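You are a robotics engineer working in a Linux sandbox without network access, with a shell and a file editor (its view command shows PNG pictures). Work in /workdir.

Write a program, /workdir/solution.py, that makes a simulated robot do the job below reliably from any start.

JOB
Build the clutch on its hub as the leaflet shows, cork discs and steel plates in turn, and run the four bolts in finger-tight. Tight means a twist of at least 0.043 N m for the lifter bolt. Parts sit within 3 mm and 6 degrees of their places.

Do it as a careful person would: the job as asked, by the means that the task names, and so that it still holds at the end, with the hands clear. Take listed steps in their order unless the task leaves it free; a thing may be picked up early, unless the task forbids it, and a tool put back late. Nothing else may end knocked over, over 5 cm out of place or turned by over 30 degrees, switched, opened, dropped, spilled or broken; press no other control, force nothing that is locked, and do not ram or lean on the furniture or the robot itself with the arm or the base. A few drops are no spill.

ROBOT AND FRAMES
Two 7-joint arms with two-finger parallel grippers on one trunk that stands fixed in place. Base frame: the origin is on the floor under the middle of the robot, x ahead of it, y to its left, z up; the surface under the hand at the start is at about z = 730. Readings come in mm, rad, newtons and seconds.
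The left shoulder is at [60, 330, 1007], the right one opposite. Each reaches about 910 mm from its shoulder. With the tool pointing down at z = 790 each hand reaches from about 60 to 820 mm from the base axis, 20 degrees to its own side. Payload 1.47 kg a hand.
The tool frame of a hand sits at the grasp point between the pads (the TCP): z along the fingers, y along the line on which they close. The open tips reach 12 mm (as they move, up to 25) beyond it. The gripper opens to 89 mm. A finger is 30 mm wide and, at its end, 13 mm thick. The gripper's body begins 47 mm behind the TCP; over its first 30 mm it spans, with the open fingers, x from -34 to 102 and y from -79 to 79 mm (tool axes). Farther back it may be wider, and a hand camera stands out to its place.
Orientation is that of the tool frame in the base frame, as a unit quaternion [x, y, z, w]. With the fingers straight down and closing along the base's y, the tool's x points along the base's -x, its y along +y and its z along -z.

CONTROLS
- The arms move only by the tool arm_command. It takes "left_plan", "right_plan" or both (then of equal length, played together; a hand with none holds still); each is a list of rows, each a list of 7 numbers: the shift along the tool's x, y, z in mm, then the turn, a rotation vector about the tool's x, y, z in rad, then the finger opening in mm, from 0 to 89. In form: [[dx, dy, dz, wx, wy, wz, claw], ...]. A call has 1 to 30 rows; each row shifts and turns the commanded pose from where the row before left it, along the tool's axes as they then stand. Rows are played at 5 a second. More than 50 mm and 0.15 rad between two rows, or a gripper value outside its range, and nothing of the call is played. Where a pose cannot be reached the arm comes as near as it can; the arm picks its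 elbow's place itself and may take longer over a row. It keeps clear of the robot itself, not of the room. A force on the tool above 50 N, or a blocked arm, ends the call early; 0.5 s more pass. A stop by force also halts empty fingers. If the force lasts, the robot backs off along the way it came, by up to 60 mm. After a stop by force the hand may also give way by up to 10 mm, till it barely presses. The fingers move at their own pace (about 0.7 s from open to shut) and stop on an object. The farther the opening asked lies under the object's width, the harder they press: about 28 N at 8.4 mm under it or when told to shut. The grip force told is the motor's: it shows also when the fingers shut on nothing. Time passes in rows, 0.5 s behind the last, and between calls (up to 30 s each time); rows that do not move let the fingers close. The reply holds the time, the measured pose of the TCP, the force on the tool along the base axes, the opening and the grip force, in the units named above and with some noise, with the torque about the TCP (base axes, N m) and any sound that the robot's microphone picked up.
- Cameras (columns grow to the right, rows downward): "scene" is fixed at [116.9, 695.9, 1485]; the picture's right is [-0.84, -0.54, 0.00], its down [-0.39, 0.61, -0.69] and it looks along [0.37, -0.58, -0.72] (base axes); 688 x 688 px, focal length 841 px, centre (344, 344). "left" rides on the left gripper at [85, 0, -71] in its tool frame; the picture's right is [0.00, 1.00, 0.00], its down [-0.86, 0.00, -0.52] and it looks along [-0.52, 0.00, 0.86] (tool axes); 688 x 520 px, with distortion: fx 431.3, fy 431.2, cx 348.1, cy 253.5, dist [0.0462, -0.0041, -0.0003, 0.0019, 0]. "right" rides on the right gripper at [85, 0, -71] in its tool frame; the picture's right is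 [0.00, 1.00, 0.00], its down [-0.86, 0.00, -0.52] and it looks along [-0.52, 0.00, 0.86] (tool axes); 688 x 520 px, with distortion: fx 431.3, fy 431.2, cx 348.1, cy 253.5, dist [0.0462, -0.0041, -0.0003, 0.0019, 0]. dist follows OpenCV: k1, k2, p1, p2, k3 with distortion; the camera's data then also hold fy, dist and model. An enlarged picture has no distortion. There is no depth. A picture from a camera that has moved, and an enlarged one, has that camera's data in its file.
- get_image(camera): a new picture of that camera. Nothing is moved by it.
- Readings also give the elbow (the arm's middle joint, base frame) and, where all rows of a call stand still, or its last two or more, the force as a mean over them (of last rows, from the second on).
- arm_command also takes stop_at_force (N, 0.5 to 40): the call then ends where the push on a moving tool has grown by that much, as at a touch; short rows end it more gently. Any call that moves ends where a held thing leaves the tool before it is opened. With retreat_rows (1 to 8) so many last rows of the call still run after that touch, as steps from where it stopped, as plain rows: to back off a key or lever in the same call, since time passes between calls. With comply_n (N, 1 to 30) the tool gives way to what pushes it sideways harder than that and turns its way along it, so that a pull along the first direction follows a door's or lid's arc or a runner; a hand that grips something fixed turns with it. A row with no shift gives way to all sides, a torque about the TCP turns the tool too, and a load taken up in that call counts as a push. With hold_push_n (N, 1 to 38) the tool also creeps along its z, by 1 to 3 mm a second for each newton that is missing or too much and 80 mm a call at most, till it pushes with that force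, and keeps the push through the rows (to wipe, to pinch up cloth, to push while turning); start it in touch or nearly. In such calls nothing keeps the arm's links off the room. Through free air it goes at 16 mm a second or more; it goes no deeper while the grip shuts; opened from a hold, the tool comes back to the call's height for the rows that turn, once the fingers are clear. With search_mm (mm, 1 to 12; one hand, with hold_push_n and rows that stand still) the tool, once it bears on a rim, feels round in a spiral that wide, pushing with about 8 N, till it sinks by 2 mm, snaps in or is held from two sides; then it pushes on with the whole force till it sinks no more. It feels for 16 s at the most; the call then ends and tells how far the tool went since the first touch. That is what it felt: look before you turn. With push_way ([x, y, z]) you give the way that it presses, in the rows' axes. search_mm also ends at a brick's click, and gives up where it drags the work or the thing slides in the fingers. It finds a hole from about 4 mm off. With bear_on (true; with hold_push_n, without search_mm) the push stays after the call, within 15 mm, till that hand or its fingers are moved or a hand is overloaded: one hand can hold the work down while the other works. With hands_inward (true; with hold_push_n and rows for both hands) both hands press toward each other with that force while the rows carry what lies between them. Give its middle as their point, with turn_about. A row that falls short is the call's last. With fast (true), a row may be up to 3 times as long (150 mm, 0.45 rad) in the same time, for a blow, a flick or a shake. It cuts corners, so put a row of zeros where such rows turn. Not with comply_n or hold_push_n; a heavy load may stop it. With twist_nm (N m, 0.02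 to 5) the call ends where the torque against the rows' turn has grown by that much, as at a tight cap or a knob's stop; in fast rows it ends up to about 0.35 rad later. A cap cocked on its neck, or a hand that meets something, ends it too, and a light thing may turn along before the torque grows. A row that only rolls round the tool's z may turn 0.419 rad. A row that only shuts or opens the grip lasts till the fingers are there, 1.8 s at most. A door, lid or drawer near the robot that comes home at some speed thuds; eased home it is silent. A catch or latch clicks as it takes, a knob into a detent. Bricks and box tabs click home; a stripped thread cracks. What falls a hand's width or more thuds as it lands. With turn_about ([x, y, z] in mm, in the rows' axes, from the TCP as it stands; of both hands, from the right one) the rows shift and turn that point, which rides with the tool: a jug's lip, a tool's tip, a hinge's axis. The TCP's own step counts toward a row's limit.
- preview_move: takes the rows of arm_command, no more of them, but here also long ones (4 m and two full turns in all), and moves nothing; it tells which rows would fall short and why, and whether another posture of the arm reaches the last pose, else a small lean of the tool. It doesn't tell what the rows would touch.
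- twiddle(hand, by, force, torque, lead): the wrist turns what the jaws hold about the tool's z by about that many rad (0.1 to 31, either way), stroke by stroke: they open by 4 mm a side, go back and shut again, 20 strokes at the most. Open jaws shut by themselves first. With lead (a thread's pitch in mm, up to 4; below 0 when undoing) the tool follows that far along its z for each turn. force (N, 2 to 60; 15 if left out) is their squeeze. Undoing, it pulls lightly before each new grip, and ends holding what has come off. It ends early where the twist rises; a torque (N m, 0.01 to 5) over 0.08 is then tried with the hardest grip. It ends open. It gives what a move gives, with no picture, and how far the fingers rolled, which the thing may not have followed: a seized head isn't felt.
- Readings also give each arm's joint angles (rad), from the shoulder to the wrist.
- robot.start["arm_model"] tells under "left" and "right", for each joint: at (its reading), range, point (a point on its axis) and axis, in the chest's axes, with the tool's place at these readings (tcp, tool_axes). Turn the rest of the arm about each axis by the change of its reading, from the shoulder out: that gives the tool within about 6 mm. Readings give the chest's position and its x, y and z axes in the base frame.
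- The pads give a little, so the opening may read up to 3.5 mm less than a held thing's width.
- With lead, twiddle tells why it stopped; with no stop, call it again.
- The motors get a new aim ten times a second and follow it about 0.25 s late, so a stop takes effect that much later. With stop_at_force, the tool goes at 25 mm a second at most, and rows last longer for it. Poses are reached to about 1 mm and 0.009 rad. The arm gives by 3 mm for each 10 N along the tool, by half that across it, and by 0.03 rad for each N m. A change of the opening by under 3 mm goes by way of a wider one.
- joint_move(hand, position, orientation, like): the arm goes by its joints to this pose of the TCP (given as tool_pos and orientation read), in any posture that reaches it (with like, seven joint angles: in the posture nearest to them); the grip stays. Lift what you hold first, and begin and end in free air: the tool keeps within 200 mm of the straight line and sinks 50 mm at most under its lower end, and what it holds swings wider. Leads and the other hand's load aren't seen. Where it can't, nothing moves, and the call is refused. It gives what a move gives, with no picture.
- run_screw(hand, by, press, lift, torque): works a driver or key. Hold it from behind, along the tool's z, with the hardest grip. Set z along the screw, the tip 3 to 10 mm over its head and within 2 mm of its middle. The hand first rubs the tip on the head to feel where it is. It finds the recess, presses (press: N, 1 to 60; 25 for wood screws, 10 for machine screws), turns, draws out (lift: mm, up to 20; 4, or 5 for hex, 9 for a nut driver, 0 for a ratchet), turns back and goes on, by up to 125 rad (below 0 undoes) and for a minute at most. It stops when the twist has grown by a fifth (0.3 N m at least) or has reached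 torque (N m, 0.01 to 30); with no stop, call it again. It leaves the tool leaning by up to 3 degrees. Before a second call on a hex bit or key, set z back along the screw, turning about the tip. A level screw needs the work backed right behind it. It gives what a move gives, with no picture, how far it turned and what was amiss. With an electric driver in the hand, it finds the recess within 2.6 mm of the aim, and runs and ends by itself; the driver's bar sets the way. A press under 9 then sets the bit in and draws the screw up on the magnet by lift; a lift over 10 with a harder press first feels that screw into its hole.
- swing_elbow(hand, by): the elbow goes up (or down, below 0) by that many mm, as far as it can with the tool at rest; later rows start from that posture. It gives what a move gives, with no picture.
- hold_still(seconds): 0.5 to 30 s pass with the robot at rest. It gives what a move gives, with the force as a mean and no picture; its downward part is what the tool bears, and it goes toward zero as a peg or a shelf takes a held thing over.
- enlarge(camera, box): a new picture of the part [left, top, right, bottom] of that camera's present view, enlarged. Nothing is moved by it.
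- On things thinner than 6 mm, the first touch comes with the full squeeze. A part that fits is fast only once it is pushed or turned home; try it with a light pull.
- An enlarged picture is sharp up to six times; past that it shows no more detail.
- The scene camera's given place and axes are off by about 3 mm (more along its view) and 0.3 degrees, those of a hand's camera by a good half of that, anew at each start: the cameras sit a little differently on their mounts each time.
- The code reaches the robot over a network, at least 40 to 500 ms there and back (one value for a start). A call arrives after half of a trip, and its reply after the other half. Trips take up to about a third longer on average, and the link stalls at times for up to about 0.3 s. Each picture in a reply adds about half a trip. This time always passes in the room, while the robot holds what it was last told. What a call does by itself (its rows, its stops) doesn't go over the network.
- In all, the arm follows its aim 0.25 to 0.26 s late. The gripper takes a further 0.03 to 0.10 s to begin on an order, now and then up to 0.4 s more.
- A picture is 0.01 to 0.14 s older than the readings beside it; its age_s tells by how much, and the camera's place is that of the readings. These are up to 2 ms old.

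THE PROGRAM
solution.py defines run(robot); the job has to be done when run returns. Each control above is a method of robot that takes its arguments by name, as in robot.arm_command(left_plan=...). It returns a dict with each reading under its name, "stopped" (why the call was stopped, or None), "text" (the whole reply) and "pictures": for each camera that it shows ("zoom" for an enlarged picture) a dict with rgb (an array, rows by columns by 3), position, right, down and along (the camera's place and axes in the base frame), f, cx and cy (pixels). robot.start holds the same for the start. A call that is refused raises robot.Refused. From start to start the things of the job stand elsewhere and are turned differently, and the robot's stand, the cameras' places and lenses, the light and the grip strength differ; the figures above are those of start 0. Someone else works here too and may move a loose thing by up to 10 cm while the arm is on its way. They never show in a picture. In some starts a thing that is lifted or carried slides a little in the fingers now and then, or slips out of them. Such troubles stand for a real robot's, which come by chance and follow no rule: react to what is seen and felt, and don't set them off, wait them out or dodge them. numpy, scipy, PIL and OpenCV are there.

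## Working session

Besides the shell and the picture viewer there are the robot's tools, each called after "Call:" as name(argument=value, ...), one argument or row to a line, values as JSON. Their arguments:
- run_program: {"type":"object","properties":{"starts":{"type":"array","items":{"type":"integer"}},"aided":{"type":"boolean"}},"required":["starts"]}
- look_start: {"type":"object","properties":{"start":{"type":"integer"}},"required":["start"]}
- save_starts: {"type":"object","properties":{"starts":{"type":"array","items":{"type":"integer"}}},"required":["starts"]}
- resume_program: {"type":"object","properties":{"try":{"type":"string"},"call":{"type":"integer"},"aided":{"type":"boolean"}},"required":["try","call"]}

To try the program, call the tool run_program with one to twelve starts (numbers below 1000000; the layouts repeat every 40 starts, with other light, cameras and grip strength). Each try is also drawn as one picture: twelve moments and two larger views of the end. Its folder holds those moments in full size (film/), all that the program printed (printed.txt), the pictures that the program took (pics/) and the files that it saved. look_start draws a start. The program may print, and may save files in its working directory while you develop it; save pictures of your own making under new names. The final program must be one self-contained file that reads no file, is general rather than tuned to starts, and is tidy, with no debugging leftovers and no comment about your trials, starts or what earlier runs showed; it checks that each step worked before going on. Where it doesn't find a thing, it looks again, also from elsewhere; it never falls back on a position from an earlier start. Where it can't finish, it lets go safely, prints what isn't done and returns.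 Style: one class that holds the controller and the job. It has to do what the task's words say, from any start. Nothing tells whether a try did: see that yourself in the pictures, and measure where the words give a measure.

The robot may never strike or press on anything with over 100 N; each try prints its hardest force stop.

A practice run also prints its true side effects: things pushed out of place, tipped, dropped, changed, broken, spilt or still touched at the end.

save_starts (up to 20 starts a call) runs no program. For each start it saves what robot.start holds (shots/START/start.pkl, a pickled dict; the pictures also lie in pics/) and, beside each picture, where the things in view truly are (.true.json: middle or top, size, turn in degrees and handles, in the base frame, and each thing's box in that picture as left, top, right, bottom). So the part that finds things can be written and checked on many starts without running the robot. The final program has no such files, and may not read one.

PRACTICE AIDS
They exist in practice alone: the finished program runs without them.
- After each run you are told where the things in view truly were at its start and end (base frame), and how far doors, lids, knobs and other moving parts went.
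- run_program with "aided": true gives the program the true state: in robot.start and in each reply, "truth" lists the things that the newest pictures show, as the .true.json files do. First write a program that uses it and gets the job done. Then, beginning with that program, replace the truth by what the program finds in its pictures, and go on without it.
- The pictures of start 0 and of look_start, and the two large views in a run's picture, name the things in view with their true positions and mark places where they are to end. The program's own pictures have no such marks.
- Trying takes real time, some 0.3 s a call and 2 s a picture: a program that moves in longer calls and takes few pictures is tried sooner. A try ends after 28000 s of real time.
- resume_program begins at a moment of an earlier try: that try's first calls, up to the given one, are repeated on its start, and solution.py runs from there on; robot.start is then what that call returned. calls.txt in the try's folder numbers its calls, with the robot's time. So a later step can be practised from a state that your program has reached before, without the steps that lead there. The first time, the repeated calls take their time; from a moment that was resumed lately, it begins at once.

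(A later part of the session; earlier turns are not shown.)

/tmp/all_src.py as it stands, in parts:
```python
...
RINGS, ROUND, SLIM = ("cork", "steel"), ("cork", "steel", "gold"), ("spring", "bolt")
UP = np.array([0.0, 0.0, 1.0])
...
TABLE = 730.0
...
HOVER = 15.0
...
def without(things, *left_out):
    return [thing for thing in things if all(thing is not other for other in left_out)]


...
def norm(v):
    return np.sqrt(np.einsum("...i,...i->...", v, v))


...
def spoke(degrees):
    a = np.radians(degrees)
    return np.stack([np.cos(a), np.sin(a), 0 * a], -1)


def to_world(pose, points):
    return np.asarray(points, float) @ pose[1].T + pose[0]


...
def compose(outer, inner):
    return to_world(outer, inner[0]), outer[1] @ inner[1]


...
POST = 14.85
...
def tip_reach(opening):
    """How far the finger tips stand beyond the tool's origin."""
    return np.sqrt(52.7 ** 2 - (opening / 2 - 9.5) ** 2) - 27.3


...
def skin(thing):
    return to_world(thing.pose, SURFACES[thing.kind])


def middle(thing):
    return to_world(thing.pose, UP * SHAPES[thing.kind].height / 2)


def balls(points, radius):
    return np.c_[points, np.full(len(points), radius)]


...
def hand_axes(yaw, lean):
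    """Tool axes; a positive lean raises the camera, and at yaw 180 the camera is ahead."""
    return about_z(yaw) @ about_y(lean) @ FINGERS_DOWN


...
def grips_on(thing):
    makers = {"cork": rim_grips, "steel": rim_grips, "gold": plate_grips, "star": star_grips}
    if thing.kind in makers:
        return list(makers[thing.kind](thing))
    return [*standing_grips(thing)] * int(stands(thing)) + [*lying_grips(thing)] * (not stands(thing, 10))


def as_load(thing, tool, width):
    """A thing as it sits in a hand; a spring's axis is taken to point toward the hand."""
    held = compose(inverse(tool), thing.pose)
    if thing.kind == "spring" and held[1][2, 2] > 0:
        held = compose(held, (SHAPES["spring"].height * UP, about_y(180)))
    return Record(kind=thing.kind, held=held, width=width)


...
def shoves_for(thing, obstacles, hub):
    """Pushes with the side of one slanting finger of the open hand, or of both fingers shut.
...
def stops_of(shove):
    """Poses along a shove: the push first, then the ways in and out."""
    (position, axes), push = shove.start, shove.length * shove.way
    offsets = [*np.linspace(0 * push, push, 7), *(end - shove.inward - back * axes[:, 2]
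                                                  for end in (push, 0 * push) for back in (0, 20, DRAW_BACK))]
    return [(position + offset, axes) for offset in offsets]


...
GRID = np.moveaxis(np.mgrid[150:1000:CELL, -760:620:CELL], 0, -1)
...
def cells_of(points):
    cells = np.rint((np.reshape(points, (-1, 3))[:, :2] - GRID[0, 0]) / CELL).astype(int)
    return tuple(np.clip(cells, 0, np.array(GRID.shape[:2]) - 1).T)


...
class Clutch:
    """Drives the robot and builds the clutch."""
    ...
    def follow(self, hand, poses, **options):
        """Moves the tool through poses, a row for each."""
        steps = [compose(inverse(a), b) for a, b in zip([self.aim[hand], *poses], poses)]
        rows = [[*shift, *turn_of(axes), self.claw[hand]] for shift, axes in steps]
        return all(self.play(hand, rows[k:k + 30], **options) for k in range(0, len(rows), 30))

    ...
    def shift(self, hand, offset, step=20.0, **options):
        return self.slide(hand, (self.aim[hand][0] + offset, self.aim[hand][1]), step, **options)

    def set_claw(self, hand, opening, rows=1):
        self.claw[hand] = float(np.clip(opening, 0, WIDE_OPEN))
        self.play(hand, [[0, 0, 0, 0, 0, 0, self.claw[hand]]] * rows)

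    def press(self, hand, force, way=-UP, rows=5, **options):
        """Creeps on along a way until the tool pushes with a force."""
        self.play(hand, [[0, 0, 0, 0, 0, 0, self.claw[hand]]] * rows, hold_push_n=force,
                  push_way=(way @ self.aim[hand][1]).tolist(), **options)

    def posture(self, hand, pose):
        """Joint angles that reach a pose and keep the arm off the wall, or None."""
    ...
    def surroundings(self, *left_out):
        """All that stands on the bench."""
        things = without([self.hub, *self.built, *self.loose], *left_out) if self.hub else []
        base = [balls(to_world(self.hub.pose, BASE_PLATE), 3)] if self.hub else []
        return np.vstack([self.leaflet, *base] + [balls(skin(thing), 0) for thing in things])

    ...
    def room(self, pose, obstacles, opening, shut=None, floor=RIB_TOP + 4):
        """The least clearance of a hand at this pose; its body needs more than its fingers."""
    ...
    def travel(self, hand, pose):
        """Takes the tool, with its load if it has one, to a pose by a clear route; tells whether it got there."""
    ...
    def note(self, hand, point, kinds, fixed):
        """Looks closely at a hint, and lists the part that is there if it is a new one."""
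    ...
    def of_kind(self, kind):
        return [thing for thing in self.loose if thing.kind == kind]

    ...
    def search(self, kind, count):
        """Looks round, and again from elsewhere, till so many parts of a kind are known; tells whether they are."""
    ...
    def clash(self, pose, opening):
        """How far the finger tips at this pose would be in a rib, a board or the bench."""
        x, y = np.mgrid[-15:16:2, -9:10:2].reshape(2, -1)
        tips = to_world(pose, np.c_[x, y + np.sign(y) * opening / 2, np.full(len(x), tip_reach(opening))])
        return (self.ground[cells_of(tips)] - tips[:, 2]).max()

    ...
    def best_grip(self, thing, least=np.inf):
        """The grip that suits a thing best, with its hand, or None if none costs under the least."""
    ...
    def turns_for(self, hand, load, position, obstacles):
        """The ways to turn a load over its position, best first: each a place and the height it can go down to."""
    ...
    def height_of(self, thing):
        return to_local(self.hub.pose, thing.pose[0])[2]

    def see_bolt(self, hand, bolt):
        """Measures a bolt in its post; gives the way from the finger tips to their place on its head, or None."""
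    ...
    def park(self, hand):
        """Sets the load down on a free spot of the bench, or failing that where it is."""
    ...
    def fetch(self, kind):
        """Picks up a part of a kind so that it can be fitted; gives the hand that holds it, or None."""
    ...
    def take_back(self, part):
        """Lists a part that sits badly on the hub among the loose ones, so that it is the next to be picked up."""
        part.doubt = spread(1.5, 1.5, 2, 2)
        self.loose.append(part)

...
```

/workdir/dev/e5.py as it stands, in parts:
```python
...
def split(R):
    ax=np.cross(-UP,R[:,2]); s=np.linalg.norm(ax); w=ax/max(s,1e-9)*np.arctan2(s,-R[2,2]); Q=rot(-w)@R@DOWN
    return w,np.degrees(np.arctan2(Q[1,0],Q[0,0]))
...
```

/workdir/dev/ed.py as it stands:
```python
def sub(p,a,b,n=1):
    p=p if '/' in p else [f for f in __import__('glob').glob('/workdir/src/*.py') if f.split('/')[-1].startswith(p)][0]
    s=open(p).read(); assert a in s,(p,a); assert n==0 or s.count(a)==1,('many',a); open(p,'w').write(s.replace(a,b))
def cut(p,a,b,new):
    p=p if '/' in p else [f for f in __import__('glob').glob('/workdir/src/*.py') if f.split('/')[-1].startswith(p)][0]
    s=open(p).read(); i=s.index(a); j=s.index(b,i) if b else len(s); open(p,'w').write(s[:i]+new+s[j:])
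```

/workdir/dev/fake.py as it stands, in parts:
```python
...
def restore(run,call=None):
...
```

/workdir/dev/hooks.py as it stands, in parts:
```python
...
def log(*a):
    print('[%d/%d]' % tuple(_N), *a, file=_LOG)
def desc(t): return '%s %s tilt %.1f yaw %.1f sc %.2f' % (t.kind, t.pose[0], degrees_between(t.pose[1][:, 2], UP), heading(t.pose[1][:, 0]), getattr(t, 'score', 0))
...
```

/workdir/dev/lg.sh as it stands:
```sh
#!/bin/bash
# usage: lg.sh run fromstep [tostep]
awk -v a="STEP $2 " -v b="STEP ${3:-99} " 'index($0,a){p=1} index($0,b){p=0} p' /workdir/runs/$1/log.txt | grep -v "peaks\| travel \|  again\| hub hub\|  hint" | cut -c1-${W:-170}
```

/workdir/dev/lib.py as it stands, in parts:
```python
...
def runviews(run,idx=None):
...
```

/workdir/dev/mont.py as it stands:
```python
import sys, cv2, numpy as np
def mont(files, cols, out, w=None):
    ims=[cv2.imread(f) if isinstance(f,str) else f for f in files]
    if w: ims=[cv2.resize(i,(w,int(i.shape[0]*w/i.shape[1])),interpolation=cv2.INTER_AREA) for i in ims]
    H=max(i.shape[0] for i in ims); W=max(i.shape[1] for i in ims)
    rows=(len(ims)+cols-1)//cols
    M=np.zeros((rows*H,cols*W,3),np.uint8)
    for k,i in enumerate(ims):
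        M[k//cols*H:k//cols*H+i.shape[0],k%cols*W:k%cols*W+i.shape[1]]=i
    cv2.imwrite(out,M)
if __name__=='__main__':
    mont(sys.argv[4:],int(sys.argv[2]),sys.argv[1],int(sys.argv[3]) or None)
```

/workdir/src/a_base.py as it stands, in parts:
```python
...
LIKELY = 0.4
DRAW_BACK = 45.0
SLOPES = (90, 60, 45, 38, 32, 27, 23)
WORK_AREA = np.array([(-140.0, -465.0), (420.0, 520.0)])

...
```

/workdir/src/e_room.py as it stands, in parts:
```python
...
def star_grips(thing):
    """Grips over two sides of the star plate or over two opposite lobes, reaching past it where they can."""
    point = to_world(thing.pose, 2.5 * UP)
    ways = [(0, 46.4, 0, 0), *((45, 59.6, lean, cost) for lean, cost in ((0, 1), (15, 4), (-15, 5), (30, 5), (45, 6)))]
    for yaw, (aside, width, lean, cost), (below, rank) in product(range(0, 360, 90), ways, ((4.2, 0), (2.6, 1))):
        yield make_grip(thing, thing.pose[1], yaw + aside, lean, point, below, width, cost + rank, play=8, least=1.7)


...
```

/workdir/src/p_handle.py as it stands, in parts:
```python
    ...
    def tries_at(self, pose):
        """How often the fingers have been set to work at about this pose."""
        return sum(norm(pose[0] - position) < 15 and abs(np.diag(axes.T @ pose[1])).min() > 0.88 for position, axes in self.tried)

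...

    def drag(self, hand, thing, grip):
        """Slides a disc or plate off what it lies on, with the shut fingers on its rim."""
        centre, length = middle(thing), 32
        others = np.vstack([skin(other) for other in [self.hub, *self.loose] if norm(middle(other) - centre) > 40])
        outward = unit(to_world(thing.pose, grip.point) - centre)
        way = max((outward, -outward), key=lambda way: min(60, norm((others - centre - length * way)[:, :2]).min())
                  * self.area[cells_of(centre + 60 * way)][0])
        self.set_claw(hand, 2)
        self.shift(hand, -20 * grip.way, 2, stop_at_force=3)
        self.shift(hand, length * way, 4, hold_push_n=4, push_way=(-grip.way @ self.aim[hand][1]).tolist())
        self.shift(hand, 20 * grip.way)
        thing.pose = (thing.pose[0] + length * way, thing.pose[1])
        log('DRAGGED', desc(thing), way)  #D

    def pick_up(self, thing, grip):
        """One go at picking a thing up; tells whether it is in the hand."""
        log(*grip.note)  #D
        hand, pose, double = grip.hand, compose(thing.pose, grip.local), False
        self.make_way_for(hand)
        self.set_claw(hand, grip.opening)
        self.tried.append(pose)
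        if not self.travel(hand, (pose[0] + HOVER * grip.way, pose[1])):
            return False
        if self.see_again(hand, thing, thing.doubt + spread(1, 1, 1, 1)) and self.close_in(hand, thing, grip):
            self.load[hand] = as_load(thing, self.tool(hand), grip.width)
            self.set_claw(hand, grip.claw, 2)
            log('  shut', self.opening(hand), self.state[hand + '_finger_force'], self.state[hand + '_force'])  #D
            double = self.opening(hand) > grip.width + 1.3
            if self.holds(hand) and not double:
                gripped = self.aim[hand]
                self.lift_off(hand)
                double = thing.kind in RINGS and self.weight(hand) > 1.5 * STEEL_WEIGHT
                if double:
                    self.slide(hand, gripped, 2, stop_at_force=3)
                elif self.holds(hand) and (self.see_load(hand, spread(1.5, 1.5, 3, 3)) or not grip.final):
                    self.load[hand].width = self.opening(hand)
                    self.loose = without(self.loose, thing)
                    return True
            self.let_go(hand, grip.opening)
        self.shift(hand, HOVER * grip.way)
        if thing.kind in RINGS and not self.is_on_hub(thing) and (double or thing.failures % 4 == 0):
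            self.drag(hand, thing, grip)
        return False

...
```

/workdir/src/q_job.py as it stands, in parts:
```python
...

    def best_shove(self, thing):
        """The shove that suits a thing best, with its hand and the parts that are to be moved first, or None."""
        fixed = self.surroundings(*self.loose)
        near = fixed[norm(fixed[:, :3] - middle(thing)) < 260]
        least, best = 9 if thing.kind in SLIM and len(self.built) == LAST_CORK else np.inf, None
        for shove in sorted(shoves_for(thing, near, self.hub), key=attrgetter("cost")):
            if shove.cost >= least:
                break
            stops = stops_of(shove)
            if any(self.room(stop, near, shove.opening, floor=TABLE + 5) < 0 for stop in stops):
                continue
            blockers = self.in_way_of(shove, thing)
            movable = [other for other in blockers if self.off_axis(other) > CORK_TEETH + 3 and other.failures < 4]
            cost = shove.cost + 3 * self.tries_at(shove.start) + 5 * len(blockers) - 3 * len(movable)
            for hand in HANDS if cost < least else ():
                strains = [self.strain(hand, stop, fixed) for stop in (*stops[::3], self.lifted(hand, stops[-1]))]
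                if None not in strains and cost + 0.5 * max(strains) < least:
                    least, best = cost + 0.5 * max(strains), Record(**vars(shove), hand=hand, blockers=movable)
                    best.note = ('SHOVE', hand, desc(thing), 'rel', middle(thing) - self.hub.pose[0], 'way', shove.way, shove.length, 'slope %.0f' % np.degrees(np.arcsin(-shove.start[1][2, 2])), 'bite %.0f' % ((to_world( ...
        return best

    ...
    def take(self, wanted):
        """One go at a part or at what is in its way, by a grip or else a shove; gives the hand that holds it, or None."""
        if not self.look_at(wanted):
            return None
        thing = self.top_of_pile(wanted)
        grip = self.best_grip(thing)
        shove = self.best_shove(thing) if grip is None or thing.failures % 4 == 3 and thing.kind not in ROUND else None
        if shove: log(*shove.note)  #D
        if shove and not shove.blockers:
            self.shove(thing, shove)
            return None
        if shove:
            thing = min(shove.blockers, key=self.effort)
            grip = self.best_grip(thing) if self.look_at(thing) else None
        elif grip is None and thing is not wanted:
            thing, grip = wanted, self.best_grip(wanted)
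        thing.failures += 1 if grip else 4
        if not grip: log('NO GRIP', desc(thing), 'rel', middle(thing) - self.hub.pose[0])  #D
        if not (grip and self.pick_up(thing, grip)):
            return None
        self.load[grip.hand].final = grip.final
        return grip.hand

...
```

```bash
cd /workdir/dev; timeout 60 python3 - <<'EOF'
from ed import *
s=open('/workdir/src/p_handle.py').read()
a=s.index('    def drag(self'); b=s.index('    def pick_up(self')
s=s[:a]+'''    def hook_poses(self, hand, thing):
        """Ways to slide a disc or plate aside, best first: each a direction and the tool's pose on the rim there."""
        centre, obstacles, choices = middle(thing), self.obstacles(hand), []
        pile = [other for other in self.loose if other.kind in RINGS and norm(middle(other) - centre) < 70]
        others = self.surroundings(*pile)
        for angle, side in product(range(0, 360, 30), (-90, 90)):
            way, axes = thing.pose[1] @ spoke(float(angle)), thing.pose[1] @ hand_axes(angle + side, 0)
            pose = (to_world(thing.pose, 2.5 * UP) + 36 * way - tip_reach(2) * axes[:, 2], axes)
            goal, strain = centre + HOOK_RUN * way, self.strain(hand, pose, obstacles)
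            if strain is not None and all(self.room((pose[0] + run * way, axes), others, 2) > 2 for run in (-14, HOOK_RUN)):
                choices.append((strain + 4 * self.tries_at(pose) + 20 * (not self.area[cells_of(goal + 40 * way)][0])
                                + max(0, 62 - norm((others[:, :2] - goal[:2])).min()) / 3
                                - min(norm(middle(other) - goal) for other in pile) / 2
                                - sum(norm(middle(other) - goal) for other in pile) / 4, way, pose))
        return [choice[1:] for choice in sorted(choices, key=itemgetter(0))]

    def hook(self, hand, thing):
        """Slides a disc or plate off the one under it.

        The shut fingers press on its rim, so that they sink by the arm's give as they slide into its bore.
        From there they push it outward.
        """
        self.set_claw(hand, 2)
        for way, (position, axes) in self.hook_poses(hand, thing)[:2]:
            if self.travel(hand, (position - HOVER * axes[:, 2], axes)):
                self.tried.append((position, axes))
                self.shift(hand, (HOVER + 6) * axes[:, 2], 2, stop_at_force=2.5)
                self.press(hand, 5, axes[:, 2])
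                start = self.aim[hand][0]
                log('  hook down', start - position, self.state[hand + '_force'], 'way', way)  #D
                runs = [*range(-3, -16, -3), *range(-15, int(HOOK_RUN), 3)]
                self.follow(hand, [(start + run * way, axes) for run in runs], stop_at_force=12)
                log('HOOKED', desc(thing), self.aim[hand][0] - start, self.state[hand + '_force'])  #D
                self.shift(hand, -HOVER * axes[:, 2] - 2 * way)
                thing.pose = (thing.pose[0] + way * max(0, (self.aim[hand][0] - start) @ way + 12), thing.pose[1])
                return

'''+s[b:]
s=s.replace('''(double or thing.failures % 4 == 0):
            self.drag(hand, thing, grip)''','''(double or grip.floored or thing.failures % 4 == 0):
            self.hook(hand, thing)''')
open('/workdir/src/p_handle.py','w').write(s)
sub('a_base','DRAW_BACK = 45.0\n','DRAW_BACK = 45.0\nHOOK_RUN = 42.0\n')
EOF
cat > x5.py <<'EOF'
def run(robot):
    c = Clutch(robot)
    resume(c)
    for k in range(3):
        h = c.fetch('steel')
        log('FETCHED', h)
        if not h: break
        c.park(h)
        c.loose = c.loose[:-1]
EOF
cat build.py | head -40; git -C /workdir status 2>/dev/null | head -1; ls; cat x9.py
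```

```text
import glob,sys,re
src=''.join(open(f).read() for f in sorted(glob.glob('/workdir/src/*.py')))
if sys.argv[1:]==['final']:
    src=''.join(l for l in src.splitlines(True) if not l.rstrip().endswith('#D'))
else:
    src+=open('/workdir/dev/hooks.py').read()
    for a in sys.argv[1:]:
        if ':' in a: src=src.replace('RESUME = None','RESUME = (%r, %s)'%tuple(a.split(':')))
        else: src+='\n\n'+open(f'/workdir/dev/{a}.py').read()
open('/workdir/solution.py','w').write(src); compile(src,'solution.py','exec'); print(len(src.splitlines()),'lines')
__pycache__
bh.py
bh2.py
build.py
census.py
cl.sh
e1.py
e2.py
e3.py
e4.py
e5.py
e6.py
e7.py
e8.py
ed.py
fake.py
hooks.py
hubs.pkl
layouts.py
lb.py
lb2.py
lg.sh
lib.py
m_hub.py
m_noise.py
m_parts.py
meas.py
mon.log
mon.sh
mont.py
noise.pkl
off1.py
off2.py
off3.py
prof1.py
q.py
q2.py
reg.py
rib.py
rib2.py
rib3.py
show.py
star1.py
star2.py
surv.py
t1.py
t2.py
t3.py
t4.py
t5.py
t6.py
t7.py
t8.py
t9.py
tests.py
truth.py
under.py
why.py
why_rake.py
x1.py
x2.py
x3.py
x4.py
x5.py
x6.py
x7.py
x8.py
x9.py
xlib.py
WALL = 1300
def _clear(self):
    log('CLEAR', self.state['t'])
    self.rake_out()
    log('END', self.state['t'], [(t.kind, round(float(self.off_axis(t))), round(float(degrees_between(t.pose[1][:, 2], UP)))) for t in self.loose if t.kind in SLIM])
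    hand = self.fetch('steel')
    return 'test'
Clutch.follow_leaflet = _clear
```

```bash
cd /workdir/dev; grep -n "RESUME" -B1 -A14 hooks.py | sed -n 1,70p
```

```text
7-_N = [0, 0]
8:RESUME = None
9-LIMIT, WALL, _OVER, _WAIT, _T0 = 3600, 3600, [], {}, _os.times()[4]
10-def wall(): return _os.times()[4] - _T0
11-def log(*a):
12-    print('[%d/%d]' % tuple(_N), *a, file=_LOG)
13-def desc(t): return '%s %s tilt %.1f yaw %.1f sc %.2f' % (t.kind, t.pose[0], degrees_between(t.pose[1][:, 2], UP), heading(t.pose[1][:, 0]), getattr(t, 'score', 0))
14-def _hook():
15-    call, picture, init = Clutch.call, Clutch.picture, Clutch.__init__
16-    last = [None]
17-    def call2(self, control, **k):
18-        self._q = {h: self.joints(h) for h in HANDS}
19-        if last[0] not in (None, 'enlarge'):
20-            with open('states.pk', 'ab') as f: _pk.dump((_N[0], _zlib.compress(_pk.dumps({a: b for a, b in self.__dict__.items() if a not in ('robot', 'state', 'views')}), 1)), f)
21-        if (self.state['t'] > LIMIT or wall() > WALL) and not _OVER:
22-            _OVER.append(1); log('TIME LIMIT'); raise self.robot.Refused('time limit of the trial')
--
41-        init(self, robot)
42:        if RESUME:
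43:            _N[0] = RESUME[1] + extra; path = '/workdir/runs/%s/states.pk' % RESUME[0]
44-            if _os.path.exists(path):
45-                with open(path, 'rb') as f:
46-                    while True:
47-                        try: n, d = _pk.load(f)
48-                        except EOFError: break
49:                        if n <= RESUME[1]: keep = d
50-                    self.__dict__.update(_pk.loads(_zlib.decompress(keep) if keep[0] == 0x78 else keep))
51-                for h in HANDS:
52-                    if norm(self.aim[h][0] - self.measured(h)[0]) > 3: self.aim[h] = self.measured(h)
53-    Clutch.call, Clutch.picture, Clutch.__init__ = call2, picture2, init2
54-_hook()
```

```bash
cd /workdir/dev; sed -i '/resume(c)/d' x5.py; timeout 60 python3 - <<'EOF'
from ed import *
sub('e_room','''    """Grips over two sides of the star plate or over two opposite lobes, reaching past it where they can."""
    point = to_world(thing.pose, 2.5 * UP)
    ways = [(0, 46.4, 0, 0), *((45, 59.6, lean, cost) for lean, cost in ((0, 1), (15, 4), (-15, 5), (30, 5), (45, 6)))]
    for yaw, (aside, width, lean, cost), (below, rank) in product(range(0, 360, 90), ways, ((4.2, 0), (2.6, 1))):
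''','''    """Grips over two sides of the star plate, two opposite lobes or two neighbours, reaching past it where they can."""
    ways = [(0, 46.4, 0, 0, 0), *((0, 46.6, lean, -np.sign(lean) * POST, 8) for lean in (30, 45, -20)),
            *((45, 59.6, lean, 0, cost) for lean, cost in ((0, 1), (15, 4), (-15, 5), (30, 5), (45, 6)))]
    for yaw, (aside, width, lean, off, cost), (below, rank) in product(range(0, 360, 90), ways, ((4.2, 0), (2.6, 1))):
        point = to_world(thing.pose, off * spoke(float(yaw)) + 2.5 * UP)
''')
sub('q_job','''        for shove in sorted(shoves_for(thing, near, self.hub), key=attrgetter("cost")):
            if shove.cost >= least:
                break
            stops = stops_of(shove)
            if any(self.room(stop, near, shove.opening, floor=TABLE + 5) < 0 for stop in stops):
                continue
''','''        height = np.ptp(skin(thing)[:, 2])
        for shove in sorted(shoves_for(thing, np.vstack([near, self.steps_round(thing)]), self.hub), key=attrgetter("cost")):
            if shove.cost >= least:
                break
            rise = max(0, *(self.clash(stop, shove.opening) + 0.5 for stop in stops_of(shove)[:11]))
            shove.start, shove.cost = (shove.start[0] + rise * UP, shove.start[1]), shove.cost + 0.2 * rise
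            stops = stops_of(shove)
            if rise > max(3, height - 4) or any(self.room(stop, near, shove.opening, floor=TABLE + 5) < 0 for stop in stops):
                continue
''')
sub('q_job','''    def best_shove(self, thing):
''','''    def steps_round(self, thing):
        """Balls along the ribs, the boards' edges and the wall, which a thing near them cannot be pushed over."""
        floor = max(skin(thing)[:, 2].min(), np.median(self.ground[cells_of(skin(thing))]))
        steps = (self.ground > floor + 3.5) | (GRID[..., 1] < self.bench_edge)
        places = GRID[steps & (norm(GRID - middle(thing)[:2]) < 110)]
        return balls(np.c_[places, np.full(len(places), floor + 5)], 7)

    def best_shove(self, thing):
''')
sub('q_job','''        shove = self.best_shove(thing) if grip is None or thing.failures % 4 == 3 and thing.kind not in ROUND else None
''','''        hindered = grip and thing.kind not in ROUND and thing.failures % (2 if grip.clash > 2 else 4) in (3, 1 + 2 * (grip.clash <= 2))
        shove = self.best_shove(thing) if grip is None or hindered else None
''')
EOF
python3 - <<'EOF'
import sys; sys.path.insert(0,'/workdir/dev')
from ed import *
sub('q_job','''        hindered = grip and thing.kind not in ROUND and thing.failures % (2 if grip.clash > 2 else 4) in (3, 1 + 2 * (grip.clash <= 2))
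        shove = self.best_shove(thing) if grip is None or hindered else None
''','''        patience = 2 if grip and self.clash(compose(thing.pose, grip.local), grip.opening) > 2 else 4
        hindered = thing.kind not in ROUND and thing.failures % patience == patience - 1
        shove = self.best_shove(thing) if grip is None or hindered else None
''')
EOF
python3 build.py; timeout 500 python3 -u - <<'EOF'
from fake import *
import time
for run,call,kind in (('068_start129',278,'star'),('068_start129',762,'star'),('068_start129',778,'star'),('068_start129',794,'star'),('068_start129',925,'star'),('068_start138',987,'bolt'),('068_start138',1200,'bolt')):
    c=restore(run,call)
    for t in c.of_kind(kind):
        t0=time.time(); g=c.best_grip(t); t1=time.time(); s=c.best_shove(t)
        print(run,call,desc(t),'%.1f %.1f s'%(t1-t0,time.time()-t1)); print('   ',*(g.note[:] if g else ['no grip'])); print('   ',*(s.note[3:] if s else ['no shove']), s and s.start[0][2])
EOF
```

```text
2368 lines
068_start129 278 star [ 552.98 -445.78  734.72] tilt 9.9 yaw 33.2 sc 0.84 0.2 10.8 s
    no grip
    rel [ 123.36 -421.36    0.51] way [ 0.94 -0.34  0.  ] 22.0 slope 23 bite 8 cost 8.2 blockers [('steel', [155.0, -386.0])] 797.4745092143327
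068_start129 762 star [ 557.11 -470.26  730.11] tilt 0.3 yaw 9.4 sc 0.89 0.2 7.9 s
    no grip
    no shove None
068_start129 778 star [ 571.53 -476.24  729.5 ] tilt 0.4 yaw 10.5 sc 0.89 0.2 0.2 s
    no grip
    no shove None
068_start129 794 star [ 578.35 -475.54  729.94] tilt 0.4 yaw -5.6 sc 0.84 0.2 8.1 s
    no grip
    no shove None
068_start129 925 star [ 598.97 -472.96  729.4 ] tilt 0.5 yaw -1.2 sc 0.84 0.3 7.7 s
    no grip
    no shove None
068_start138 987 bolt [437.56 141.35 737.6 ] tilt 70.6 yaw -176.7 sc 0.80 1.3 4.1 s
    grip left bolt cost 18.8 room 28.4 TRANSFER at [428.09 132.7  742.13] tilt 71 below 5.0 width 13.5 clash 4.2 z [-0.25 -0.23 -0.94]
    rel [ 50.3  209.84   2.99] way [0.94 0.34 0.  ] 22.0 slope 90 bite 0 cost 0.9 blockers [] 761.0366665594925
068_start138 987 bolt [508.22  98.71 744.26] tilt 100.6 yaw 27.3 sc 0.94 2.6 15.6 s
    grip left bolt cost 19.0 room 25.5 TRANSFER at [495.73 103.47 741.76] tilt 101 below 5.0 width 13.5 clash 9.8 z [-0.16  0.06 -0.98]
    rel [118.69 177.26   4.38] way [ 0.98 -0.17  0.  ] 46.0 slope 90 bite 0 cost 1.9 blockers [] 761.0366665594925
068_start138 1200 bolt [508.7  113.68 744.12] tilt 100.3 yaw 33.0 sc 0.94 0.7 10.1 s
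    grip left bolt cost 24.0 room 25.4 TRANSFER at [495.49 115.86 741.69] tilt 100 below 5.0 width 13.5 clash 9.1 z [ 0.17 -0.03 -0.98]
    rel [118.63 190.29   4.29] way [ 0.17 -0.98  0.  ] 22.0 slope 60 bite 10 cost 1.8 blockers [] 765.2493765647085
068_start138 1200 bolt [437.86 148.46 738.5 ] tilt 75.9 yaw -178.2 sc 0.68 1.3 10.0 s
    grip left bolt cost 21.0 room 32.6 TRANSFER at [430.38 141.98 740.98] tilt 76 below 4.0 width 21.5 clash 5.7 z [-0. -0. -1.]
    rel [ 50.23 216.96   2.98] way [0.94 0.34 0.  ] 26.0 slope 60 bite 10 cost 1.3 blockers [] 762.2493765647085
```

```bash
cd /workdir/dev; diff -rq ../src ../src_bak_0005; timeout 300 python3 -u - <<'EOF'
from fake import *
for run,call in (('068_start129',278),('068_start129',762),('068_start129',794)):
    c=restore(run,call); t=c.of_kind('star')[0]; ob=c.surroundings(t)
    print(call,desc(t),'edge',c.bench_edge)
    rows=[]
    for g in grips_on(t):
        if g.below<4: continue
        pose=compose(t.pose,g.local); room=c.room(pose,ob,g.opening,g.width)
        rows.append((room,g.width,g.cost,pose[1][:,2].round(2),pose[1][:,0].round(2),c.strain('right',pose,ob),c.posture('right',pose) is not None,c.clash(pose,g.opening)))
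    for r in sorted(rows,key=lambda r:-r[0])[:6]: print('   room %.1f w %.1f cost %d'%r[:3],*r[3:7],'clash %.1f'%r[7])
EOF
```

```text
Files ../src/a_base.py and ../src_bak_0005/a_base.py differ
Files ../src/e_room.py and ../src_bak_0005/e_room.py differ
Files ../src/p_handle.py and ../src_bak_0005/p_handle.py differ
Files ../src/q_job.py and ../src_bak_0005/q_job.py differ
278 star [ 552.98 -445.78  734.72] tilt 9.9 yaw 33.2 sc 0.84 edge -490.0
   room -4.4 w 59.6 cost 6 [-0.15 -0.56 -0.81] [-0.13 -0.8   0.58] 0.6875978649756692 True clash 10.0
   room -8.1 w 59.6 cost 5 [-0.07 -0.08 -0.99] [ 0.19  0.98 -0.1 ] 0.9026897224866833 True clash 8.9
   room -9.4 w 46.6 cost 8 [-0.6  -0.26 -0.75] [-0.58 -0.51  0.64] 1.226904957623734 True clash 2.1
   room -16.7 w 46.6 cost 8 [ 0.38 -0.46 -0.8 ] [ 0.4  -0.7   0.59] None True clash 2.4
   room -19.4 w 46.6 cost 8 [ 0.17 -0.12 -0.98] [-0.52  0.83 -0.19] None True clash 5.3
   room -20.2 w 59.6 cost 6 [ 0.68 -0.02 -0.73] [ 0.7  -0.26  0.66] None True clash 2.0
762 star [ 557.11 -470.26  730.11] tilt 0.3 yaw 9.4 sc 0.89 edge -490.0
   room -9.5 w 59.6 cost 6 [-0.42 -0.58 -0.7 ] [-0.41 -0.57  0.71] 0.9291270610130055 True clash -0.4
   room -16.8 w 46.6 cost 8 [ 0.11 -0.7  -0.7 ] [ 0.12 -0.69  0.71] 1.5891508554802047 True clash 0.1
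   room -18.1 w 59.6 cost 6 [ 0.57 -0.41 -0.71] [ 0.58 -0.41  0.71] None True clash -0.2
   room -18.2 w 46.6 cost 8 [ 0.05 -0.34 -0.94] [-0.15  0.93 -0.35] 1.0334997994649748 True clash 0.2
   room -23.6 w 59.6 cost 5 [-0.15 -0.21 -0.96] [ 0.56  0.78 -0.26] None True clash -0.4
   room -25.9 w 59.6 cost 5 [ 0.4  -0.29 -0.87] [ 0.71 -0.5   0.5 ] None True clash -0.3
794 star [ 578.35 -475.54  729.94] tilt 0.4 yaw -5.6 sc 0.84 edge -490.0
   room -16.1 w 59.6 cost 6 [ 0.45 -0.55 -0.7 ] [ 0.45 -0.54  0.71] 3.176749486722245 True clash 0.0
   room -19.7 w 59.6 cost 6 [-0.55 -0.45 -0.7 ] [-0.54 -0.44  0.71] 1.31661704660728 True clash -0.1
   room -21.0 w 46.6 cost 8 [-0.07 -0.71 -0.7 ] [-0.07 -0.7   0.71] 0.8087078857089202 True clash 0.1
   room -21.9 w 46.6 cost 8 [-0.04 -0.35 -0.94] [ 0.09  0.93 -0.35] None True clash 0.3
   room -29.3 w 59.6 cost 5 [-0.39 -0.32 -0.86] [-0.67 -0.55  0.51] 1.5444820538451474 True clash -0.2
   room -30.2 w 59.6 cost 5 [ 0.16 -0.21 -0.97] [-0.61  0.74 -0.26] None True clash 0.0
```

```bash
cd /workdir/dev; timeout 20 python3 - <<'EOF'
from ed import *
sub('e_room','*((0, 46.6, lean, -np.sign(lean) * POST, 8) for lean in (30, 45, -20)),','*((0, 46.6, lean, np.sign(lean) * POST, 8) for lean in (30, 45, 55, -20)),')
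sub('e_room','((0, 1), (15, 4), (-15, 5), (30, 5), (45, 6))','((0, 1), (15, 4), (-15, 5), (30, 5), (45, 6), (55, 8))')
EOF
python3 build.py; timeout 300 python3 -u - <<'EOF'
from fake import *
for run,call in (('068_start129',278),('068_start129',312),('068_start129',762),('068_start129',794),('068_start129',925)):
    c=restore(run,call); t=c.of_kind('star')[0]; ob=c.surroundings(t)
    g=c.best_grip(t)
    print(call,desc(t)); print('   ',*(g.note if g else ['none']))
    if g and call>700:
        c.load[g.hand]=as_load(t,compose(t.pose,g.local),g.width); c.loose=without(c.loose,t)
        print('    turns',[(d) for p,d in c.turns_for(g.hand,c.load[g.hand],(0,0,68.2),c.obstacles(g.hand))])
EOF
```

```text
2368 lines
278 star [ 552.98 -445.78  734.72] tilt 9.9 yaw 33.2 sc 0.84
    grip right star cost 15.2 room -0.1 final at [ 565.4  -438.1   738.38] tilt 10 below 2.6 width 46.6 clash -1.9 z [-0.6  -0.26 -0.75]
312 star [ 565.95 -448.5   733.79] tilt 10.3 yaw 16.1 sc 0.83
    grip right star cost 9.2 room 7.8 final at [ 561.96 -434.91  738.89] tilt 10 below 4.2 width 46.6 clash -0.4 z [ 0.2  -0.67 -0.71]
762 star [ 557.11 -470.26  730.11] tilt 0.3 yaw 9.4 sc 0.89
    grip right star cost 9.6 room 9.2 final at [ 554.71 -455.6   732.56] tilt 0 below 2.6 width 46.6 clash -1.3 z [ 0.05 -0.34 -0.94]
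turns [(20.5, 68.6), (20.8, 68.6), (21.0, 68.6), (21.9, 68.6)]
    turns [np.float64(68.6), np.float64(68.6), np.float64(68.6), np.float64(68.6)]
794 star [ 578.35 -475.54  729.94] tilt 0.4 yaw -5.6 sc 0.84
    grip right star cost 9.5 room 5.8 final at [ 579.81 -460.74  732.33] tilt 0 below 2.6 width 46.6 clash -1.1 z [-0.04 -0.35 -0.94]
turns [(20.6, 68.6), (20.9, 68.6), (20.9, 68.6), (21.8, 68.6)]
    turns [np.float64(68.6), np.float64(68.6), np.float64(68.6), np.float64(68.6)]
925 star [ 598.97 -472.96  729.4 ] tilt 0.5 yaw -1.2 sc 0.84
    grip right star cost 9.5 room 10.2 final at [ 599.31 -458.09  731.8 ] tilt 0 below 2.6 width 46.6 clash -0.5 z [-0.01 -0.35 -0.94]
turns [(20.5, 68.6), (20.8, 68.6), (21.0, 68.6), (21.9, 68.6)]
    turns [np.float64(68.6), np.float64(68.6), np.float64(68.6), np.float64(68.6)]
```

```bash
cd /workdir/dev; cat > x5.py <<'EOF'
WALL = 900
def run(robot):
    c = Clutch(robot)
    for k in range(3):
        h = c.fetch('steel')
        log('FETCHED', h)
        if not h: break
        c.park(h)
        c.loose = c.loose[:-1]
EOF
python3 build.py x5 068_start227:117
```

```text
2379 lines
```

Call:
resume_program(
  try="068_start227",
  call=117,
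)

```text
start 227: the program ran to its end; ended at 341 s after 162 calls; force stops 0; side effects: none; picture: runs/069_start227/film.png
truly, at the start (base frame, mm): cork clutch disc middle [515.0, 310.0, 739.0], turned -62.0 degrees; steel clutch plate middle [509.0, -308.0, 741.0], turned -56.0 degrees; cork clutch disc middle [590.0, 152.0, 744.0], turned -3.0 degrees; steel clutch plate middle [515.0, -318.0, 739.0], turned -61.0 degrees; cork clutch disc middle [677.0, 236.0, 744.0], turned 85.0 degrees; steel clutch plate middle [520.0, -318.0, 741.0], turned -154.0 degrees; cork clutch disc middle [728.0, 359.0, 735.0], turned 46.0 degrees; gold pressure plate middle [776.0, -336.0, 748.0], turned 152.0 degrees; blue coil spring middle [705.0, -8.0, 747.0], turned -133.0 degrees; blue coil spring middle [584.0, -132.0, 749.0], turned 140.0 degrees; blue coil spring middle [845.0, 38.0, 741.0], turned 31.0 degrees; star plate middle [520.0, 45.0, 738.0], turned -113.0 degrees; lifter bolt middle [650.0, -43.0, 741.0], turned -79.0 degrees; lifter bolt middle [474.0, -96.0, 741.0], turned 37.0 degrees; lifter bolt middle [844.0, -58.0, 741.0], turned -21.0 degrees; lifter bolt middle [472.0, -175.0, 741.0], turned 110.0 degrees
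truly, at the end (base frame, mm): cork clutch disc middle [515.0, 310.0, 739.0], turned -62.0 degrees; steel clutch plate middle [646.0, -429.0, 744.0], turned -133.0 degrees; cork clutch disc middle [580.0, -75.0, 766.0], turned 1.0 degrees; steel clutch plate middle [574.0, -305.0, 744.0], turned -60.0 degrees; cork clutch disc middle [677.0, 236.0, 744.0], turned 85.0 degrees; steel clutch plate middle [645.0, -430.0, 745.0], turned -180.0 degrees; cork clutch disc middle [728.0, 359.0, 735.0], turned 46.0 degrees; gold pressure plate middle [778.0, -337.0, 747.0], turned 151.0 degrees; blue coil spring middle [705.0, -8.0, 747.0], turned -133.0 degrees; blue coil spring middle [584.0, -132.0, 749.0], turned 140.0 degrees; blue coil spring middle [845.0, 38.0, 741.0], turned 31.0 degrees; star plate middle [520.0, 45.0, 738.0], turned -113.0 degrees; lifter bolt middle [650.0, -43.0, 741.0], turned -79.0 degrees; lifter bolt middle [474.0, -96.0, 741.0], turned 37.0 degrees; lifter bolt middle [844.0, -58.0, 741.0], turned -21.0 degrees; lifter bolt middle [472.0, -175.0, 741.0], turned 110.0 degrees
```

```bash
cd /workdir/dev; W=200 ./lg.sh 069_start227 0 2>/dev/null | head -5; grep -E "grip |HOOK|hook|shut|WEIGHT|close in|NEW|GONE|FETCHED|PARKED|STOP" ../runs/069_start227/log.txt | cut -c1-190 | head -70
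```

```text
[124/4] grip right steel cost 8.3 room -0.1 final at [ 489.42 -348.    736.7 ] tilt 9 below 0.5 width 13.8 clash -1.3 z [ 0.15  0.   -0.99]
[131/6]   close in [ 0.73 -0.   -0.08] depth 0.7 of 0.5 aside 0.3 push 3.5
[132/6]   shut 6.3 0.1 [-0.7, -0.4, 6.0]
[139/6] arm_command STOP stopped in row 10 (right hand): touch
[140/6]   hook down [-1.13  1.19 -1.42] [-1.0, -0.7, 4.5] way [-0.55  0.83 -0.09]
[141/6] HOOKED steel [ 509.51 -307.72  739.21] tilt 9.0 yaw 3.9 sc 0.76 [-21.48  32.38  -3.32] [1.8, -1.1, 2.8]
[146/8] GONE steel [ 482.52 -267.04  735.04] tilt 9.0 yaw 3.9 sc 0.76
[149/11] NEW steel [ 502.88 -294.47  738.3 ] tilt 10.1 yaw -5.9 sc 0.82
[154/15] grip right steel cost 7.8 room 0.4 final at [ 542.19 -277.23  745.91] tilt 10 below 0.5 width 13.8 clash -0.5 z [ 0.18 -0.02 -0.98]
[161/17]   close in [-0.33 -1.67  0.17] depth 0.3 of 0.5 aside 1.0 push 3.3
[162/17]   shut 6.7 0.0 [-0.2, 0.0, 3.2]
[169/17] arm_command STOP stopped in row 11 (right hand): touch
[170/17]   hook down [ 1.85  0.09 -2.52] [-0.3, 0.5, 5.0] way [-0.4   0.91 -0.11]
[171/17] HOOKED steel [ 502.26 -294.67  739.2 ] tilt 10.1 yaw -5.4 sc 0.82 [-15.75  35.41  -4.41] [1.0, -2.6, 6.4]
[179/21] GONE steel [ 482.47 -250.19  733.66] tilt 10.1 yaw -5.4 sc 0.82
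[180/22] NEW steel [ 497.66 -294.46  737.31] tilt 9.3 yaw -2.3 sc 0.81
[193/33] grip right steel cost 5.3 room 9.0 final at [ 488.28 -249.48  736.24] tilt 9 below 6.0 width 11.0 clash 0.4 z [ 0.62  0.11 -0.78]
[199/35]   close in [ 0.38 -1.07  0.35] depth 5.7 of 6.0 aside 1.1 push 0.3
[200/35]   shut 11.0 20.7 [0.7, -0.8, 0.3]
[202/35] WEIGHT steel [0.0, -0.11, -0.42]
[203/36] FETCHED right
[209/36] arm_command STOP stopped in row 11 (right hand): touch
[209/36] PARKED steel [ 645.04 -427.73  738.09] tilt 0.0 yaw -72.1 sc 0.00 z [ 0.27 -0.44 -0.86] True
[216/39] NEW steel [ 517.98 -321.34  737.73] tilt 8.7 yaw 1.0 sc 0.86
[216/39] grip right steel cost 7.2 room 0.2 final at [ 576.9 -323.4  749.8] tilt 9 below 0.5 width 13.8 clash -9.9 z [ 0.16 -0.   -0.99]
[229/41] arm_command STOP stopped in row 11 (right hand): touch
[230/41]   hook down [ 1.65  0.11 -2.42] [-0.3, -0.1, 3.6] way [0.88 0.45 0.14]
[231/41] HOOKED steel [ 533.83 -319.11  741.35] tilt 9.2 yaw -3.4 sc 0.73 [34.41 17.51  5.53] [-0.3, -0.1, -0.1]
[236/43] GONE steel [ 577.06 -297.12  748.3 ] tilt 9.2 yaw -3.4 sc 0.73
[237/44] GONE steel [ 517.98 -321.34  737.73] tilt 8.7 yaw 1.0 sc 0.86
[238/45] NEW steel [ 552.32 -311.52  742.64] tilt 1.0 yaw 3.4 sc 0.84
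[239/46] NEW steel [ 530.43 -313.02  737.46] tilt 6.3 yaw 0.4 sc 0.83
[243/49] grip right steel cost 2.3 room 2.1 final at [ 516.12 -335.8   743.74] tilt 1 below 4.0 width 13.8 clash -3.4 z [ 0.01 -0.02 -1.  ]
[248/51]   close in [-0.48  0.08  0.05] depth 3.9 of 4.0 aside 0.4 push -0.5
[249/51]   shut 13.8 18.7 [1.4, -1.0, 0.3]
[251/51] WEIGHT steel [0.08, -0.06, -0.48]
[252/52] FETCHED right
[254/52] arm_command STOP stopped in row 7 (right hand): touch
[254/52] PARKED steel [ 643.57 -429.66  743.  ] tilt 0.0 yaw -29.6 sc 0.00 z [ 0.01 -0.   -1.  ] True
[260/54] grip right steel cost 0.1 room 25.9 final at [ 567.97 -334.03  743.05] tilt 7 below 4.0 width 13.8 clash -0.3 z [ 0.11 -0.   -0.99]
[266/56]   close in [-0.55  0.45  1.37] depth 2.6 of 4.0 aside 0.6 push 0.6
[269/57]   close in [-0.28  0.1   0.86] depth 3.1 of 4.0 aside 0.2 push 0.4
[270/57]   shut 14.2 17.6 [-0.1, 0.0, 0.4]
[272/57] WEIGHT steel [0.05, -0.03, -0.46]
[273/58] FETCHED right
[275/58] arm_command STOP stopped in row 10 (right hand): touch
[275/58] PARKED steel [ 572.24 -305.15  739.81] tilt 0.0 yaw 0.3 sc 0.00 z [ 0. -0. -1.] True
```

```bash
cd /workdir/dev; timeout 20 python3 - <<'EOF'
from ed import *
sub('p_handle','self.press(hand, 5, axes[:, 2])','self.press(hand, 8, axes[:, 2])')
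EOF
python3 build.py; timeout 400 python3 -u - <<'EOF'
from fake import *
import lib,glob,re
c=restore('068_start106',663)
bolt=c.built[-1]; V=runviews('068_start106',[287])
c.look=lambda *a,**k: V[287]
print(c.see_bolt('right',bolt), desc(bolt), c.height_of(bolt))
bolt.failures=0; c.take_back(c.built.pop())
g=c.best_grip(bolt); print(*(g.note if g else ['none']))
# first sights of well-set bolts must not be judged leaning
worst=[]
for run in sorted(glob.glob('/workdir/runs/068_start*')):
    name=run.split('/')[-1]; L=open(run+'/log.txt').read().split('\n'); rows=[l for l in L if '  bolt bolt' in l]
    for l in rows:
        sc=float(re.search(r'sc ([\d.]+)',l)[1]); z=float(re.search(r'\[\s*[-\d.]+\s+[-\d.]+\s+([-\d.]+)\s*\] hub',l)[1])
        if sc<0.55 and z>64.5 and '106' not in name: worst.append((name,*map(int,re.match(r'\[(\d+)/(\d+)',l).groups()),sc,z))
print(len(worst))
for name,call,pic,sc,z in worst[:10]:
    c=restore(name,call); v=runviews(name,[pic])[pic]; c.look=lambda *a,**k: v; b=c.built[-1]
    c.see_bolt(v.hand,b); print(name,call,sc,z,'->',desc(b),'%.1f'%c.height_of(b))
EOF
```

```text
2368 lines
  bolt bolt [314.02  -9.91 805.38] tilt 19.1 yaw -128.3 sc 0.78 [-14.81  15.2   67.05] hub sc 0.83
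[ -1.05  -0.26 -10.15] bolt [315.06  -9.95 805.05] tilt 19.1 yaw -128.3 sc 0.00 67.05277212721239
grip right bolt cost 0.8 room 3.9 final at [314.99 -16.02 822.53] tilt 19 below 3.5 width 10.5 clash -87.0 z [ 0.03  0.56 -0.83]
4
  bolt bolt [ 315.41 -110.92  805.74] tilt 1.1 yaw 103.2 sc 0.54 [-14.72  14.58  67.62] hub sc 0.72
068_start113 998 0.51 67.67 -> bolt [ 314.82 -109.97  805.62] tilt 1.1 yaw 103.2 sc 0.00 67.6
  bolt bolt [ 345.41 -139.29  805.39] tilt 1.0 yaw -161.5 sc 0.47 [ 14.79 -14.97  67.13] hub sc 0.65
068_start113 1160 0.47 67.14 -> bolt [ 344.49 -139.69  805.13] tilt 1.0 yaw -161.5 sc 0.00 67.1
  bolt bolt [364.48 -89.74 806.37] tilt 1.3 yaw -58.9 sc 0.50 [-14.69 -15.05  67.85] hub sc 0.64
068_start138 771 0.5 67.83 -> bolt [365.31 -89.83 805.85] tilt 1.3 yaw -58.9 sc 0.00 67.8
  bolt bolt [ 444.65 -139.69  805.96] tilt 0.5 yaw -14.0 sc 0.55 [ 14.92 -14.89  67.7 ] hub sc 0.79
068_start93 696 0.54 67.79 -> bolt [ 444.56 -139.58  805.7 ] tilt 0.5 yaw -14.0 sc 0.00 67.7
```

```bash
cd /workdir; python3 dev/build.py; rm -rf src_bak_0110; cp -r src src_bak_0110
```

```text
2368 lines
```

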